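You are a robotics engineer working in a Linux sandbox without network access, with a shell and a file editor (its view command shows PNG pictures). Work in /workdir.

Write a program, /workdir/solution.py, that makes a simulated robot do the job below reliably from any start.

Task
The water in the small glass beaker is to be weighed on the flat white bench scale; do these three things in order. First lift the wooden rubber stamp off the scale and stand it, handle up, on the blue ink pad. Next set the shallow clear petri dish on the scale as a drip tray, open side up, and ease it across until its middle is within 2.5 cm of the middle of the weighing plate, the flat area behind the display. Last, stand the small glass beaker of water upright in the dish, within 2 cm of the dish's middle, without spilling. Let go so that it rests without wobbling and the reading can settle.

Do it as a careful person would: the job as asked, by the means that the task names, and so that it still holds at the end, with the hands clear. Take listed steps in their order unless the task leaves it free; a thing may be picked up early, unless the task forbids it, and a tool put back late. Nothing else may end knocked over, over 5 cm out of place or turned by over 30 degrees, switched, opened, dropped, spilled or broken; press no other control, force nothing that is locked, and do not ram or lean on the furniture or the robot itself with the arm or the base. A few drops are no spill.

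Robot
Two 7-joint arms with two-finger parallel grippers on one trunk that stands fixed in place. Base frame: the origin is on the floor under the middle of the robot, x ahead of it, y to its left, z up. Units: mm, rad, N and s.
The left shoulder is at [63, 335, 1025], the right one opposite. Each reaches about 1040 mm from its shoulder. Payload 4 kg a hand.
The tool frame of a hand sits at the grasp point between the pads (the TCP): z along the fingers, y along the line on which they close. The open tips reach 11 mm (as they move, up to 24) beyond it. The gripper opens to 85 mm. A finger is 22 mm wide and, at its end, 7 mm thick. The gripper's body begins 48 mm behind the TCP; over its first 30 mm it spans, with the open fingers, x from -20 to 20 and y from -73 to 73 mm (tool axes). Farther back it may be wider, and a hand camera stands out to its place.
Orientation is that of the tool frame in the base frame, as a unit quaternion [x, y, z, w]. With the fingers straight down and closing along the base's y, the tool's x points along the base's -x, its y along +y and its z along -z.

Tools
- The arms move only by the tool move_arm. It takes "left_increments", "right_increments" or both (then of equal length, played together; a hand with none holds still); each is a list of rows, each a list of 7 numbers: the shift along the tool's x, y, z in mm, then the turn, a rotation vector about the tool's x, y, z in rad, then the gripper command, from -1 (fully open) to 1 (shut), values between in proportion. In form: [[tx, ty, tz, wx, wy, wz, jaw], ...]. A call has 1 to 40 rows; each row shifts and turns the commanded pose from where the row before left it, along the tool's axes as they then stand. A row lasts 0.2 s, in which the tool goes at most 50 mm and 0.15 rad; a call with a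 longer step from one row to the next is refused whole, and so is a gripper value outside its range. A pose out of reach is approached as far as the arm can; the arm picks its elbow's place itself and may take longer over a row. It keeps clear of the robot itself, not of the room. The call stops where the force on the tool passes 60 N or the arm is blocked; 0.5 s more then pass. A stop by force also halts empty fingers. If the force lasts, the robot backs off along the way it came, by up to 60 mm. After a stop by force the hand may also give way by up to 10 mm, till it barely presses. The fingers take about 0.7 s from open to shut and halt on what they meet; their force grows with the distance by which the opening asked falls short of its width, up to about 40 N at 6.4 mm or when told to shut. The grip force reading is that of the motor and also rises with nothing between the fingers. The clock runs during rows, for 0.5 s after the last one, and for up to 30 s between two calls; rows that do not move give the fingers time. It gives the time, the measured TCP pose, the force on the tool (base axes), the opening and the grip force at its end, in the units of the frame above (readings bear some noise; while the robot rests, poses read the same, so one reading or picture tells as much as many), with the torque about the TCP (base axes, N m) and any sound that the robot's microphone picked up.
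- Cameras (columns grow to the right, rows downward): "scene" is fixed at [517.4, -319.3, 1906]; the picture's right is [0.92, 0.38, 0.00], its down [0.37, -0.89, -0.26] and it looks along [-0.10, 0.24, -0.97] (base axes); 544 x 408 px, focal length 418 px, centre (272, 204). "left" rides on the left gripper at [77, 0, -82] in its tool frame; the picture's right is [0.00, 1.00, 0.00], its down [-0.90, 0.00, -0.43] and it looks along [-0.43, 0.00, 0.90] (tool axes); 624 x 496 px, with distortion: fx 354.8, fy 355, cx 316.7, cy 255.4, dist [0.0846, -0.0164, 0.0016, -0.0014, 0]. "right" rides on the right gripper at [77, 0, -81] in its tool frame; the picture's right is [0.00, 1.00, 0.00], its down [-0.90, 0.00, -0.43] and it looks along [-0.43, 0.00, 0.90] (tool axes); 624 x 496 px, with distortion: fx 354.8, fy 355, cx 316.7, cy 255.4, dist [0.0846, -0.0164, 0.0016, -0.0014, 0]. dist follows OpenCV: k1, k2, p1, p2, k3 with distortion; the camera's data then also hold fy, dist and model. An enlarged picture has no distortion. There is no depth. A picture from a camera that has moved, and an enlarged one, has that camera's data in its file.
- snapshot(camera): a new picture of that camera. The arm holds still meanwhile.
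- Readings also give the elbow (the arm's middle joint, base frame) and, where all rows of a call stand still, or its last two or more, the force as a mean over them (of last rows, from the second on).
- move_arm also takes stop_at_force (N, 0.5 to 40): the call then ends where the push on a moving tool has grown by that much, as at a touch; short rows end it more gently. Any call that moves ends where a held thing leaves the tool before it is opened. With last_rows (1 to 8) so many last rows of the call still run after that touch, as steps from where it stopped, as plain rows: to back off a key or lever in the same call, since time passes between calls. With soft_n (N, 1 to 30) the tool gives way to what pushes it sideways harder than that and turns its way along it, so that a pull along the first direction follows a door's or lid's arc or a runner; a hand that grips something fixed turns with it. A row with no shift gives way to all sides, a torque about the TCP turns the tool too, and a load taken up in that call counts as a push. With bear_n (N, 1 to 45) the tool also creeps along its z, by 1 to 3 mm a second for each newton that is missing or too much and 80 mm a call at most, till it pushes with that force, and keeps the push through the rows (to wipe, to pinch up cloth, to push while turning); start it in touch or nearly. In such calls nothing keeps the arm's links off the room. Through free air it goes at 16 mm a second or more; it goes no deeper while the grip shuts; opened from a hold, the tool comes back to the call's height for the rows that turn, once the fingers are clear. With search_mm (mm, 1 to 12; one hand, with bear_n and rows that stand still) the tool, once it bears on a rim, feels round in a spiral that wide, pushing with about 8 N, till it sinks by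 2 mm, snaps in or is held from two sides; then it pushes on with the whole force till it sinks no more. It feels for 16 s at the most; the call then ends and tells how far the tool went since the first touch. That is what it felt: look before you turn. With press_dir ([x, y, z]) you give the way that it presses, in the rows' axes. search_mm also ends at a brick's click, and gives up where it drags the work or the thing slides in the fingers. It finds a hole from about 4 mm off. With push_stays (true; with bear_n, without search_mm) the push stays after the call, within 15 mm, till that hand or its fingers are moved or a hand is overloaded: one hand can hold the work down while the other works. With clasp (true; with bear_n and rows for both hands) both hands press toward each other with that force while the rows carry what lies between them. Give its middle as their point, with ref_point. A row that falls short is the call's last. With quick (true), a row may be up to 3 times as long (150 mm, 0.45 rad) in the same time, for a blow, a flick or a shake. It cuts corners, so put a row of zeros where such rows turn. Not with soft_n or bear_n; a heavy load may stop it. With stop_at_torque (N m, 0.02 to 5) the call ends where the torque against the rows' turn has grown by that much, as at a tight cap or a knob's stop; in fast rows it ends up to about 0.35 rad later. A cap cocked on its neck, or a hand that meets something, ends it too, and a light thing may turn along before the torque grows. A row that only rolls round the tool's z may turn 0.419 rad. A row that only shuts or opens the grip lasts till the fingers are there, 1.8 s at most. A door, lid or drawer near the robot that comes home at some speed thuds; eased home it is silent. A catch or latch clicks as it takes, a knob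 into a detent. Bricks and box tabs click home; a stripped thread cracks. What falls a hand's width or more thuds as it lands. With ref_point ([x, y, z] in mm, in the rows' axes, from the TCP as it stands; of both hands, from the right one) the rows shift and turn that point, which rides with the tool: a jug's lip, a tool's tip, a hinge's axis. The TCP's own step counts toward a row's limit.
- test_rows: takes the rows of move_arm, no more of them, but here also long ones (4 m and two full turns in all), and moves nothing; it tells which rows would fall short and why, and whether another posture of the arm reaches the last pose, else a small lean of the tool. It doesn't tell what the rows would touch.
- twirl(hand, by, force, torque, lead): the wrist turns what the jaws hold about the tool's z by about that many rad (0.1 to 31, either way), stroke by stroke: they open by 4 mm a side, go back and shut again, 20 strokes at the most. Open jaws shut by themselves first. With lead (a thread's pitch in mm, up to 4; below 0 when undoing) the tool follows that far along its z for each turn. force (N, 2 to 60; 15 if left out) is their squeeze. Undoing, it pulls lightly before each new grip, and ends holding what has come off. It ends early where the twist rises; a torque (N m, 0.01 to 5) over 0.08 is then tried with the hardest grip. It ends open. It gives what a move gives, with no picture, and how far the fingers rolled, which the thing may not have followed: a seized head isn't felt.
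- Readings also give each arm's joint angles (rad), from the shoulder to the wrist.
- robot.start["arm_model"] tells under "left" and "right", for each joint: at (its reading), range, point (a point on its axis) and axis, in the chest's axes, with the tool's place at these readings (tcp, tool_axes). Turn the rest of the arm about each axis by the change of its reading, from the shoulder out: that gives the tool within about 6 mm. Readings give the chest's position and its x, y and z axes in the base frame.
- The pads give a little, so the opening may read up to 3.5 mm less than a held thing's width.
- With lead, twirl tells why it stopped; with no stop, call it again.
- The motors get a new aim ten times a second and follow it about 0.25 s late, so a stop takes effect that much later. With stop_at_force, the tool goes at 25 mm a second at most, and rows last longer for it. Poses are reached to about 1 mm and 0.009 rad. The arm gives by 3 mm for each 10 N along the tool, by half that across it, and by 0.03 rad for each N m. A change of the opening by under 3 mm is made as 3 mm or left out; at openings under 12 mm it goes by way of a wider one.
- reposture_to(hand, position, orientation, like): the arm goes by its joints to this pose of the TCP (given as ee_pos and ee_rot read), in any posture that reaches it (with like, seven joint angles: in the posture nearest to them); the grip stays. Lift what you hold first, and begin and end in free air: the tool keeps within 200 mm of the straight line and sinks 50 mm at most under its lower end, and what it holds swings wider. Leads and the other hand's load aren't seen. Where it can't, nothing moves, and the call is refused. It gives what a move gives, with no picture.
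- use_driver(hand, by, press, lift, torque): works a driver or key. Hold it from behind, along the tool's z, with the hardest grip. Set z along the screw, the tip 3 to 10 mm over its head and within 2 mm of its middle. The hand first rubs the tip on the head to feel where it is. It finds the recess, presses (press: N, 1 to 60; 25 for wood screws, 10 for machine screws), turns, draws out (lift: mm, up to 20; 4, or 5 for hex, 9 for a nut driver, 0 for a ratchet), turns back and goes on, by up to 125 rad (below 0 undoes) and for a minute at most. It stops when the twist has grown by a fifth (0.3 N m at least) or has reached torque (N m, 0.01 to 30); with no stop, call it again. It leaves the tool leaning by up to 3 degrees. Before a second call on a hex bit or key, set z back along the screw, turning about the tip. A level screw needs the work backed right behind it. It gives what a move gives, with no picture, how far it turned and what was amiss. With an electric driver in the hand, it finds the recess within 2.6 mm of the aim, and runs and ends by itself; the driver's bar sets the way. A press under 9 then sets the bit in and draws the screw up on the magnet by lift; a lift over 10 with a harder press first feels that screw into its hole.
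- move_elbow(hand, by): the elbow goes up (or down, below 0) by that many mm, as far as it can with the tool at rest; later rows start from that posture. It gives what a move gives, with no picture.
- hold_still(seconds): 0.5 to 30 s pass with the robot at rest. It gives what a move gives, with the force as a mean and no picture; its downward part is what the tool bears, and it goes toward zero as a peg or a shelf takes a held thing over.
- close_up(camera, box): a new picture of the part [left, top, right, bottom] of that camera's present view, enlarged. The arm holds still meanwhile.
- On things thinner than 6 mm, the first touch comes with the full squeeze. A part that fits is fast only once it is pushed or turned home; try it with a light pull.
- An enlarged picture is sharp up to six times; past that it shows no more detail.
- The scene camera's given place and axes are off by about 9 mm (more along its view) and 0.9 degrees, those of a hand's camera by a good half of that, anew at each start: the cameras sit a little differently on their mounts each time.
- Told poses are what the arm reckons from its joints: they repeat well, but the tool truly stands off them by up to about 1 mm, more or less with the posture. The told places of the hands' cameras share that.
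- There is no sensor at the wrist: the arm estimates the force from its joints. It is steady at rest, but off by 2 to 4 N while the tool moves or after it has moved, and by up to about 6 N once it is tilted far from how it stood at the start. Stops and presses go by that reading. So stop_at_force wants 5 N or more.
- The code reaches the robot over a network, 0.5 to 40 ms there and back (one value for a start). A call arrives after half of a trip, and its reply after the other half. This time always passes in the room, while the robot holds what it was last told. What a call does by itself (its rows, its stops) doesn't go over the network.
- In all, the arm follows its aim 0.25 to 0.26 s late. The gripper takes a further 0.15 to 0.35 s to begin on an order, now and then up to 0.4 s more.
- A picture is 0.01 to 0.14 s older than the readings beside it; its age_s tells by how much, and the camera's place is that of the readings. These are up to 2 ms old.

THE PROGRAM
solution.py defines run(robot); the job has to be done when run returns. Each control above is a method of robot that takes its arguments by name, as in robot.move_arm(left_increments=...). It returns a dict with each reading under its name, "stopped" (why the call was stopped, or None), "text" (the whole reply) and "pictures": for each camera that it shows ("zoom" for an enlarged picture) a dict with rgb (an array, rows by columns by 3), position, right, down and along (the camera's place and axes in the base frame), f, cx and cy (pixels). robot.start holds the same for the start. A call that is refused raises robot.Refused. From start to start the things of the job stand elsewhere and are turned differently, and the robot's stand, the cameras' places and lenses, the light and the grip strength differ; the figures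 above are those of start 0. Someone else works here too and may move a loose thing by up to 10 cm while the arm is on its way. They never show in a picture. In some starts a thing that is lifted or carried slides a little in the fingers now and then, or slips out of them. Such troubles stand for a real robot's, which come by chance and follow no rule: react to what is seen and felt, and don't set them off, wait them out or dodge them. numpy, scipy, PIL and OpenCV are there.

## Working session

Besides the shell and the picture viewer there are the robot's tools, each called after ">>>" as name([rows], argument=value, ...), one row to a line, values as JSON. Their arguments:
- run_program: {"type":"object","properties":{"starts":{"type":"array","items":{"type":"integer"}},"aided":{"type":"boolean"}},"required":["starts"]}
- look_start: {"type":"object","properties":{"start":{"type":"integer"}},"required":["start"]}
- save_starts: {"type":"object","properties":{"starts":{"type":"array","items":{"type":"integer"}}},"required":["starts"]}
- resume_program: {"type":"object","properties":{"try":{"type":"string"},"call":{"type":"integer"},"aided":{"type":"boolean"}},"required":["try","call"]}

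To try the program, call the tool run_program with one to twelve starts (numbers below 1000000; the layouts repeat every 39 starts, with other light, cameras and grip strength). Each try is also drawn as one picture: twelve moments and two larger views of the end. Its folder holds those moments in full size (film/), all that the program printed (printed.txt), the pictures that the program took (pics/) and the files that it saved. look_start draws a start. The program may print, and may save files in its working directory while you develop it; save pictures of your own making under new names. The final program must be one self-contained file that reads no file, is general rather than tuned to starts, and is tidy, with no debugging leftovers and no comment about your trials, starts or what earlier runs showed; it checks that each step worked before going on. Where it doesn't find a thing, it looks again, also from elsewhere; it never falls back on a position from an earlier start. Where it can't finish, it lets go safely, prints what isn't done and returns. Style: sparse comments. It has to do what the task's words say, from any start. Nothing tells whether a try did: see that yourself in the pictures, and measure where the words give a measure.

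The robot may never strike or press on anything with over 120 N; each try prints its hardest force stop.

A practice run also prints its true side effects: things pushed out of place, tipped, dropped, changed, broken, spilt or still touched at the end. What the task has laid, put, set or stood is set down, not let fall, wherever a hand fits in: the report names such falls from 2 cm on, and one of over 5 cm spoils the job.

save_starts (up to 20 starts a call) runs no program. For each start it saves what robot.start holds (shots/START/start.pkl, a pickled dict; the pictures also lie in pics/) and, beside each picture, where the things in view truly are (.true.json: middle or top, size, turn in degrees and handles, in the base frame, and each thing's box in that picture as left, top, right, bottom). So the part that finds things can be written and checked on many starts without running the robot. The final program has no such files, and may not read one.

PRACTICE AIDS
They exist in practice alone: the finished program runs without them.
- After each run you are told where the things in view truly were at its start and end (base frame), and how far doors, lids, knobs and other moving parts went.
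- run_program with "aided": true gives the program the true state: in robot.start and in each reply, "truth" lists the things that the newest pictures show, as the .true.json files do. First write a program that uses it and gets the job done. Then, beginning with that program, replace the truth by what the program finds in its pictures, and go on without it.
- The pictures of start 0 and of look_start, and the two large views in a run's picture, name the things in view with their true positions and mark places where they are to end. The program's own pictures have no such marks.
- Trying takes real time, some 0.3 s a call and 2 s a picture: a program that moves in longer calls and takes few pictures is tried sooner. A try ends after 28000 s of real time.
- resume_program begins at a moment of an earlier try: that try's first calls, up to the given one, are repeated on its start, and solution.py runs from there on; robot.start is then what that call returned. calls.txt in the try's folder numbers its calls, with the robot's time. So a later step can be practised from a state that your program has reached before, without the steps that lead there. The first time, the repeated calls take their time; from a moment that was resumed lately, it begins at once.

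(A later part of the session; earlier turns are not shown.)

View /workdir/v/a427.png

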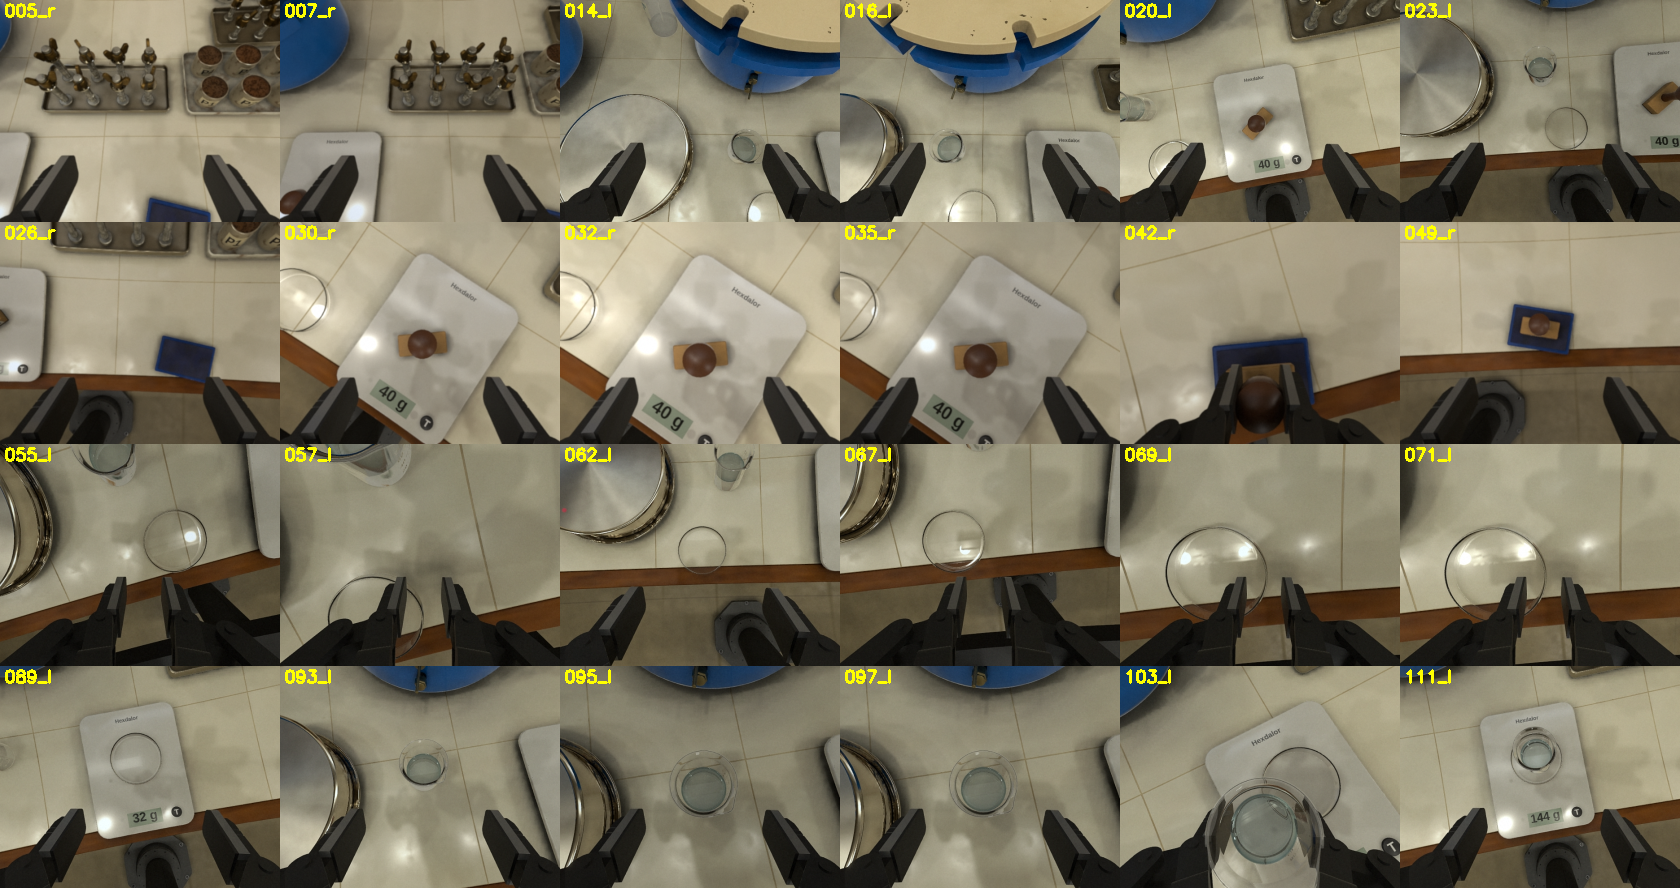

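View /workdir/v/a433.png

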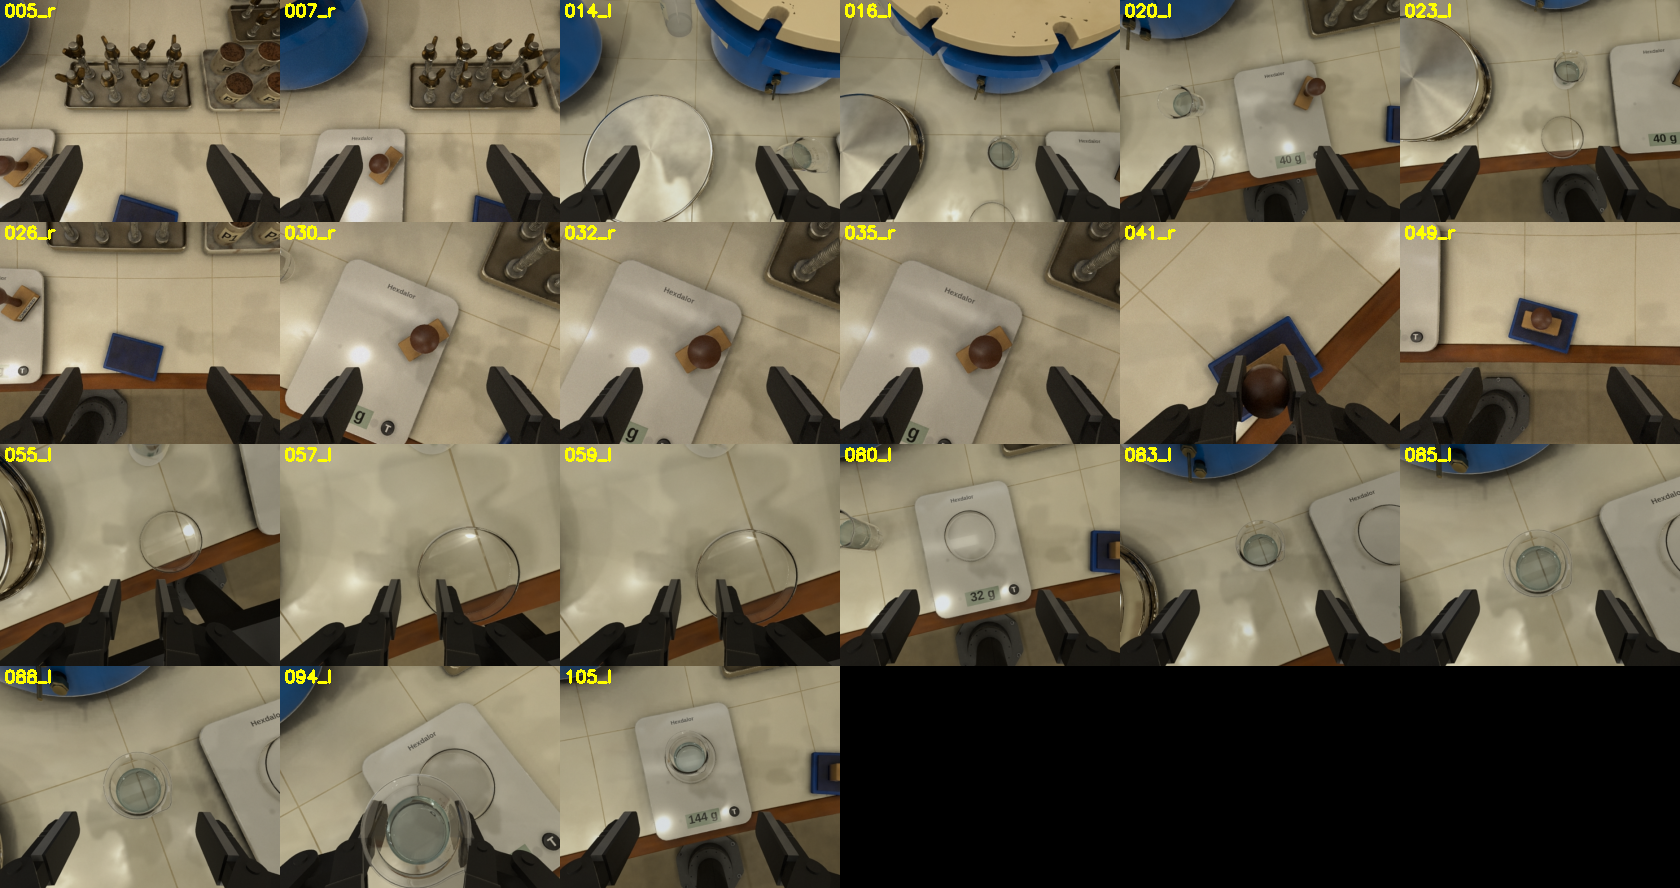

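```bash
cd /workdir && awk '{printf "%s:%s:%s ", $1,$2,substr($4,1,4)}' runs/038_start433/calls.txt; echo; cmp solution.py runs/038_start433/solution.py && echo same; grep -nE "truth|open\(|pickle|imwrite|TODO|DEBUG" solution.py; sed -n 318,655p solution.py
```

```text
1:3.4:move 2:10.7:move 3:12.8:move 4:12.8:snap 5:14.5:move 6:14.5:snap 7:17.8:move 8:19.9:move 9:27.2:move 10:29.3:move 11:29.3:snap 12:31.0:move 13:31.0:snap 14:34.1:move 15:37.4:move 16:37.4:snap 17:40.2:move 18:40.2:snap 19:42.2:move 20:43.7:move 21:43.7:snap 22:70.8:test 23:73.5:move 24:73.5:snap 25:74.9:move 26:74.9:snap 27:76.0:move 28:76.0:snap 29:79.0:move 30:80.8:move 31:82.2:move 32:86.3:move 33:86.3:snap 34:89.3:move 35:90.6:move 36:92.1:move 37:93.4:move 38:96.1:move 39:96.1:snap 40:97.8:move 41:98.0:test 42:99.7:move 43:102.5:move 44:102.5:snap 45:104.5:move 46:104.5:snap 47:105.3:move 48:105.3:snap 49:106.1:move 50:109.5:move 51:110.2:move 52:111.7:move 53:113.0:move 54:117.1:move 55:119.9:move 56:120.7:move 57:122.5:move 58:123.2:move 59:124.5:move 60:127.6:move 61:128.3:move 62:130.0:move 63:131.9:move 64:133.6:move 65:133.6:snap 66:134.2:test 67:136.6:move 68:136.6:snap 69:138.2:move 70:138.2:snap 71:138.9:move 72:138.9:snap 73:141.9:move 74:143.9:move 75:145.6:move 76:149.3:move 77:149.3:snap 78:150.4:move 79:152.3:move 80:157.0:move 81:157.7:move 82:159.4:move 83:160.9:move 84:162.6:move 85:163.7:move 86:165.2:move 87:165.2:snap 88:169.5:move 89:172.0:hold 
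same
        score = np.zeros(outside.shape, np.float32)
        for cue, weight, z, (points, normals) in shape.parts:
            some = slice(None, None, len(points) // (50 if shape.period else 100) + 1)
            cells = np.round(points[some] * np.exp(1j * yaw) / step) + margin * (1 + 1j)
            cells = cells.imag.astype(int), cells.real.astype(int)
            values = sliding_window_view(plans[z].cue(cue), outside.shape)[cells]
            seen = sliding_window_view(plans[z].seen, outside.shape)[cells].mean(0)
            if cue == "edge":
                values = (values * np.complex64(np.conj(normals[some] * np.exp(1j * yaw)) ** 2)[:, None, None]).real
            score += weight / shape.total * values.mean(0) / np.maximum(seen, 0.6)
        score[outside] = -1
        if score.max() > best.score:
            best = Find(shape, xy.reshape(-1, 2)[np.argmax(score)], yaw, foot, score.max())
    return best


def refine(view, guess):
    shape = guess.shape
    step = max(0.8, 0.9 * (view.pos[2] - guess.foot) / view.pic["f"])
    plans = plans_for(view, shape, guess.foot, guess.xy, shape.radius + 15, step)

    def score(q):
        turn = np.exp(1j * (guess.yaw + q[2] / shape.radius * bool(shape.period)))
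        result = 0
        for cue, weight, z, (points, normals) in shape.parts:
            spots = points * turn
            cells = (np.c_[spots.real, spots.imag] + guess.xy + q[:2] - plans[z].origin) / step
            values = sample(plans[z].cue(cue), cells)
            if cue == "edge":
                values = (values * np.conj(normals * turn) ** 2).real
            result += weight * values.mean() / max(sample(plans[z].seen, cells).mean(), 0.6)
        return result / shape.total

    q, cost = climb(lambda q: -score(q), np.zeros(3), 1.5)
    return Find(shape, guess.xy + q[:2], guess.yaw + q[2] / shape.radius * bool(shape.period), guess.foot, -cost)


def detect(view, shape, feet, centre, within):
    """The best match of the shape, standing at any of the heights `feet`."""
    return max((refine(view, search(view, shape, foot, np.asarray(centre, float), within)) for foot in feet),
               key=lambda find: find.score)


def clutter_in(view, things):
    """Points of the bench that are covered by something dark other than the known things."""
    for thing in things:
        view.hide(thing.hull(14))
    plan = Plan(view, BENCH, view.pos + (60, 0, 0), 240, 2.5)
    dark = cv2.morphologyEx(np.uint8(plan.cue("dark") > 0.5), cv2.MORPH_OPEN, np.ones((2, 2)))
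    return plan.xy[dark > 0][::3]


class Trouble(Exception):
    """Something went wrong that another attempt may put right."""


def lean(heading, tilt):
    """Fingers down and tipped forward by `tilt` degrees, with the camera on the far side."""
    return Rot.from_euler("ZYX", [heading, -np.radians(tilt), np.pi])


def turning(turn, shares):
    return Rot.from_rotvec(np.outer(shares, turn))


def both_ways(turn):
    """A rotation vector and the one that reaches the same end the other way round."""
    return turn, turn * (1 - 2 * np.pi / norm(turn))


def hand_outline(gap):
    """Points on the outside of the gripper and its camera, in the tool frame."""
    tip, inner = tip_reach(gap), gap / 2
    sections = [(11, inner + 8, tip), (11, inner + 17, tip - 15), (16, inner + 32, tip - 45), (21, 55 + gap / 4.5, -48)]
    points = [(a * x, b * y, z) for x, y, z in sections for a in (-1, 1) for b in (-1, -0.5, 0.5, 1)]
    return np.array(points + [(x, y, z) for x, z in ((55, -70), (100, -75), (-75, -110)) for y in (-25, 25)])


class Arm:
    """One arm: `pos` and `rot` are its measured pose, `aim` and `facing` the commanded one."""

    def __init__(self, robot, side):
        self.robot, self.side = robot, side
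        self.sign = 1 if side == "left" else -1
        self.jaw, self.held = -1.0, 0.0
        self.mount = self.parked = None
        self.read(robot.start)
        self.aim, self.facing = self.pos, self.rot

    def read(self, reply):
        self.pos = np.array(reply[self.side + "_ee_pos"], float)
        self.rot = Rot.from_quat(reply[self.side + "_ee_rot"])
        self.gap = reply[self.side + "_finger_gap"]
        self.joints = np.array(reply[self.side + "_joint angles"])

    def from_shoulder(self, xy):
        return xy - np.multiply(SHOULDER, (1, self.sign))

    def heading(self, xy):
        """The direction away from the shoulder, in which the arm reaches farthest."""
        return np.arctan2(*self.from_shoulder(xy)[::-1])

    def turn_to(self, rot):
        """The rotation vector to this orientation; a long turn goes the way that unwinds the wrist."""
        turn = (rot * self.facing.inv()).as_rotvec()
        if norm(turn) < 2:
            return turn
        axis = self.facing.apply([0, 0, 1])
        return min(both_ways(turn), key=lambda way: abs(self.joints[6] * self.sign + way @ axis))

    def rows(self, points, frames):
        """The rows that lead from the first of these poses through the others."""
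        back = frames[:-1].inv()
        shifts, turns = back.apply(np.diff(points, axis=0)), (back * frames[1:]).as_rotvec()
        return {self.side + "_increments": np.c_[shifts, turns, np.full(len(back), self.jaw)].tolist()}

    def reaches(self, points, frames):
        lead = turning(self.turn_to(frames[0]), (0, 0.5)) * self.facing
        rows = self.rows(np.vstack([self.aim, (self.aim + points[0]) / 2, points]), Rot.concatenate([lead, frames]))
        return "every row is in reach" in self.robot.test_rows(**rows)["text"]

    def send(self, points, frames, **guard):
        """Play the poses in one call; tell whether a touch ended it."""
        reply = self.robot.move_arm(**self.rows(points, frames), **guard)
        self.read(reply)
        stopped = reply["stopped"] or ""
        off = norm(points[-1] - self.pos) + 150 * (frames[-1].inv() * self.rot).magnitude()
        self.aim, self.facing = (self.pos, self.rot) if stopped or off > 7 else (points[-1], frames[-1])
        if self.held and ("left the tool" in stopped or self.gap < self.held / 2):
            self.held = 0.0
            raise Trouble("the thing slipped out of the fingers")
        touched = bool(guard) and "changed by as much" in stopped
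        if not touched and (stopped or off > 12):
            raise Trouble(f"the {self.side} hand did not get there: {stopped or 'out of reach'}")
        return touched

    def follow(self, path, turn, pace, feel=False):
        """Follow a path at up to `pace` mm a row; with `feel`, stop at a touch and tell of it."""
        path = np.vstack([self.aim, path])
        length = norm(np.diff(path, axis=0), axis=1).max() * (len(path) - 1)
        count = int(max(length / pace, norm(turn) / 0.14) * (1 if feel else 1.5)) + 1
        shares = np.linspace(0, 1, count + 1)
        if not feel:
            shares = shares ** 2 * (3 - 2 * shares)
        points = np.column_stack([np.interp(shares, np.linspace(0, 1, len(path)), axis) for axis in path.T])
        frames = turning(turn, shares) * self.facing
        guard = {"stop_at_force": 6} if feel else {}
        return any(self.send(points[i:i + 41], frames[i:i + 41], **guard) for i in range(0, count, 40))

    def go(self, pos, rot=None, pace=40, feel=False):
        return self.follow(pos, np.zeros(3) if rot is None else self.turn_to(rot), pace, feel)

    def lower(self, expected, lowest):
        """Go down till something bears; a touch above the expected height has to be felt twice."""
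        last = np.inf
        for _ in range(5):
            if not self.go(at(self.aim, lowest), pace=1.5, feel=True):
                break
            if self.pos[2] < expected + 3 or last - self.pos[2] < 1.5:
                return
            last = self.pos[2]
            self.go(self.aim + (0, 0, 2))
        raise Trouble("nothing was felt below the hand")

    def grip(self, gap):
        self.jaw, self.held = 1 - 2 * min(gap, OPEN) / OPEN, 0.0
        self.send(np.array([self.aim] * 3), Rot.concatenate([self.facing] * 3))

    def take(self, width):
        self.grip(0)
        if not max(width - 6, 2) < self.gap < 1.1 * width + 4.5:
            raise Trouble(f"the fingers shut to {self.gap:.0f} mm")
        self.held = self.gap

    def back_out(self):
        """Draw the fingers back the way they point, else straight up, to a height that clears the loose things."""
        for way in "back", "back", "up", "up":
            axis, rise = self.facing.apply([0, 0, 1]), TRAVEL - self.aim[2]
            easy = lean(self.heading(self.aim[:2]), 28).apply([0, 0, 1])
            with suppress(Trouble):
                if rise > 1 and way == "back":
                    self.go(self.aim + axis * rise / axis[2], pace=20)
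                elif rise > 1:
                    self.follow(at(self.aim, TRAVEL), np.cross(axis, easy), 20)
                return
        raise Trouble(f"the {self.side} hand cannot draw back")

    def unwind(self):
        """Back out; where long turns have wound the arm up, go to the parking posture by the joints."""
        self.back_out()
        if self.parked and abs(self.joints - self.parked["like"]).max() > 2.2:
            with suppress(Trouble):
                self.go(at(self.aim, LOOKOUT + 40))
            with suppress(self.robot.Refused):
                self.read(self.robot.reposture_to(hand=self.side, **self.parked))
                self.aim, self.facing = self.pos, self.rot

    def park(self):
        self.unwind()
        self.go((400, 340 * self.sign, LOOKOUT), lean(0, 20))

    def picture(self):
        return self.robot.snapshot(camera=self.side)["pictures"][self.side]

    def look(self):
        return View(self.picture(), self.mount, (self.pos, self.rot, self.gap))

    def prepare(self):
        """Roll the camera to the far side and gauge its mounting by the fingers against the bench."""
        self.go((400, 340 * self.sign, LOOKOUT))
        self.park()
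        brightest = 0
        for y in (310, 170):
            self.go((REACH, y * self.sign, LOOKOUT), lean(0, 45))
            pic = self.picture()
            brightest = np.maximum(brightest, pic["rgb"])
        self.mount = fit_mount({**pic, "rgb": brightest}, self.pos, self.rot, self.gap)
        self.park()
        self.parked = {"position": self.pos.tolist(), "orientation": self.rot.as_quat().tolist(),
                       "like": self.joints.tolist()}


# How a thing is handled: its width in the grip, the opening on the way in, how far short of it
# the last look is taken, and the carry's clearance and pace (mm a row).
Handling = namedtuple("Handling", "width opening short clearance pace")
HANDLING = {**dict.fromkeys((STAMP, *LEANING), Handling(29, OPEN, 45, 15, 22)),
            **dict.fromkeys(ON_END, Handling(28, 66, 45, 15, 18)), FALLEN: Handling(62, 78, 45, 15, 18),
            DISH: Handling(5, 28, 21, 15, 20), BEAKER: Handling(54, OPEN, 60, 22, 15)}
# The heights at which flat things bear each thing.
BEARERS = {"stamp": {SCALE: 18, PAD: 12}, "dish": {SCALE: 18}, "beaker": {SCALE: 18, DISH: 4}}
# A grasp pose and a carry to `goal` with a turn (rotation vector) and a sideways bend.
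Move = namedtuple("Move", "cost pos rot goal turn bend", defaults=[0])


def spin(angle):
    return np.array([0, 0, angle])


class Job:
    def __init__(self, robot):
        self.arms = {1: Arm(robot, "left"), -1: Arm(robot, "right")}
        self.arm = self.arms[1]
        self.things = {}
        self.clutter = self.front = self.beaker_home = self.hang = None
        self.turned_back = False

    # Looking

    def use_arm_for(self, xy):
        """Take the arm on that side of the scale, with the other one out of its way."""
        aside = xy[1] - (self.things[SCALE].xy[1] if SCALE in self.things else 0)
        if abs(aside) > 90 and self.arm.sign * aside < 0:
            self.arm.park()
            self.arm = self.arms[-self.arm.sign]
        return self.arm

    def look_down(self, xy, height=LOOKOUT):
        arm = self.use_arm_for(xy)
        arm.unwind()
        if arm.gap < OPEN - 3:
            arm.grip(OPEN)
        farthest = self.things[SCALE].xy[0] - 20 if SCALE in self.things else np.inf
        with suppress(Trouble):
            arm.go((min(xy[0] - 60, farthest), xy[1], height), lean(arm.heading(xy) / 3, 28))
        return arm.look()

    def support(self, kind, xy):
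        """The height of what bears a thing whose middle is there."""
        return max([BENCH] + [self.things[flat].foot + height for flat, height in BEARERS.get(kind.name, {}).items()
                              if flat in self.things and self.things[flat].distance(xy) < 0])

    def match(self, view, kind, centre, within):
        """The best match for a thing near `centre`, standing on whatever is there."""
        spots = [centre] + [thing.xy for thing in self.things.values() if thing.distance(centre) < within]
        feet = {BENCH} | {self.support(kind, xy) for xy in spots}
        find = detect(view, kind, feet, centre, within)
        if kind is STAMP and find.certainty() < 0.12:
            upset = [detect(view, shape, feet, centre, within) for shape in (FALLEN, *ON_END, *LEANING)]
            find = max(find, *upset, key=Find.certainty)
        foot = self.support(kind, find.point(find.shape.base))
        if foot != find.foot:
            mark = find.foot + find.shape.parts[0][2]
            find = detect(view, find.shape, [foot], view.onto(at(find.xy, mark), mark + foot - find.foot), 10)
        return find

    def spot(self, view, kind, centre, within=120):
        """Note and return the thing if this view shows it near `centre`."""
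        find = self.match(view, kind, centre, within)
        if find.certainty() > 0:
            self.things[kind] = find
            return find
        return None

    def locate(self, kind):
        """Look for a thing from above its last place, then from elsewhere along the bench."""
        middle = self.things[SCALE].xy if SCALE in self.things else np.array([REACH, 0])
        last = self.things[kind].xy if kind in self.things else middle
        elsewhere = [middle + (x, y) for x in (-60, 50) for y in (-400, -220, 0, 220, 380)]
        lookouts = [(last, LOOKOUT - 45)] if kind in self.things else []
        lookouts += [(xy, LOOKOUT) for xy in [last] + sorted(elsewhere, key=lambda xy: norm(xy - last))]
        for xy, height in lookouts:
            view = self.look_down(xy, height)
            if self.spot(view, kind, xy, 170):
                return view
        raise Trouble(f"the {kind.name} was not found")

    def look_at(self, flat, *kinds):
        """Find a flat thing afresh, then the things that should be on it."""
        view = self.locate(flat)
        for kind in kinds:
            if not self.spot(view, kind, self.things[flat].xy):
                view = self.locate(kind)
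        return view

    def survey(self):
        self.arms[-1].prepare()
        self.arms[1].prepare()
        views = [self.locate(SCALE)]
        scale = self.things[SCALE]
        views += [self.look_down(scale.xy + (0, y)) for y in (240, -280)]
        for kind in PAD, STAMP, DISH, BEAKER:
            best = max((self.match(view, kind, view.pos[:2] + (40, 0), 190) for view in views), key=Find.certainty)
            if best.certainty() > 0:
                self.things[kind] = best
            else:
                self.locate(kind)
        self.front = scale.border()[:, 0].min() + 35
        points = np.vstack([clutter_in(view, self.things.values()) for view in views])
        self.clutter = KDTree(np.vstack([(0, 0), points[points[:, 0] > self.front]]))

    # Planning

    def others(self, thing):
        return [other for other in self.things.values() if other.shape.name != thing.shape.name]

    def room(self, points, thing, above):
        """The least distance from these points to the clutter and to other things that rise over `above`."""
        xy, z = points[..., :2], points[..., 2]
```

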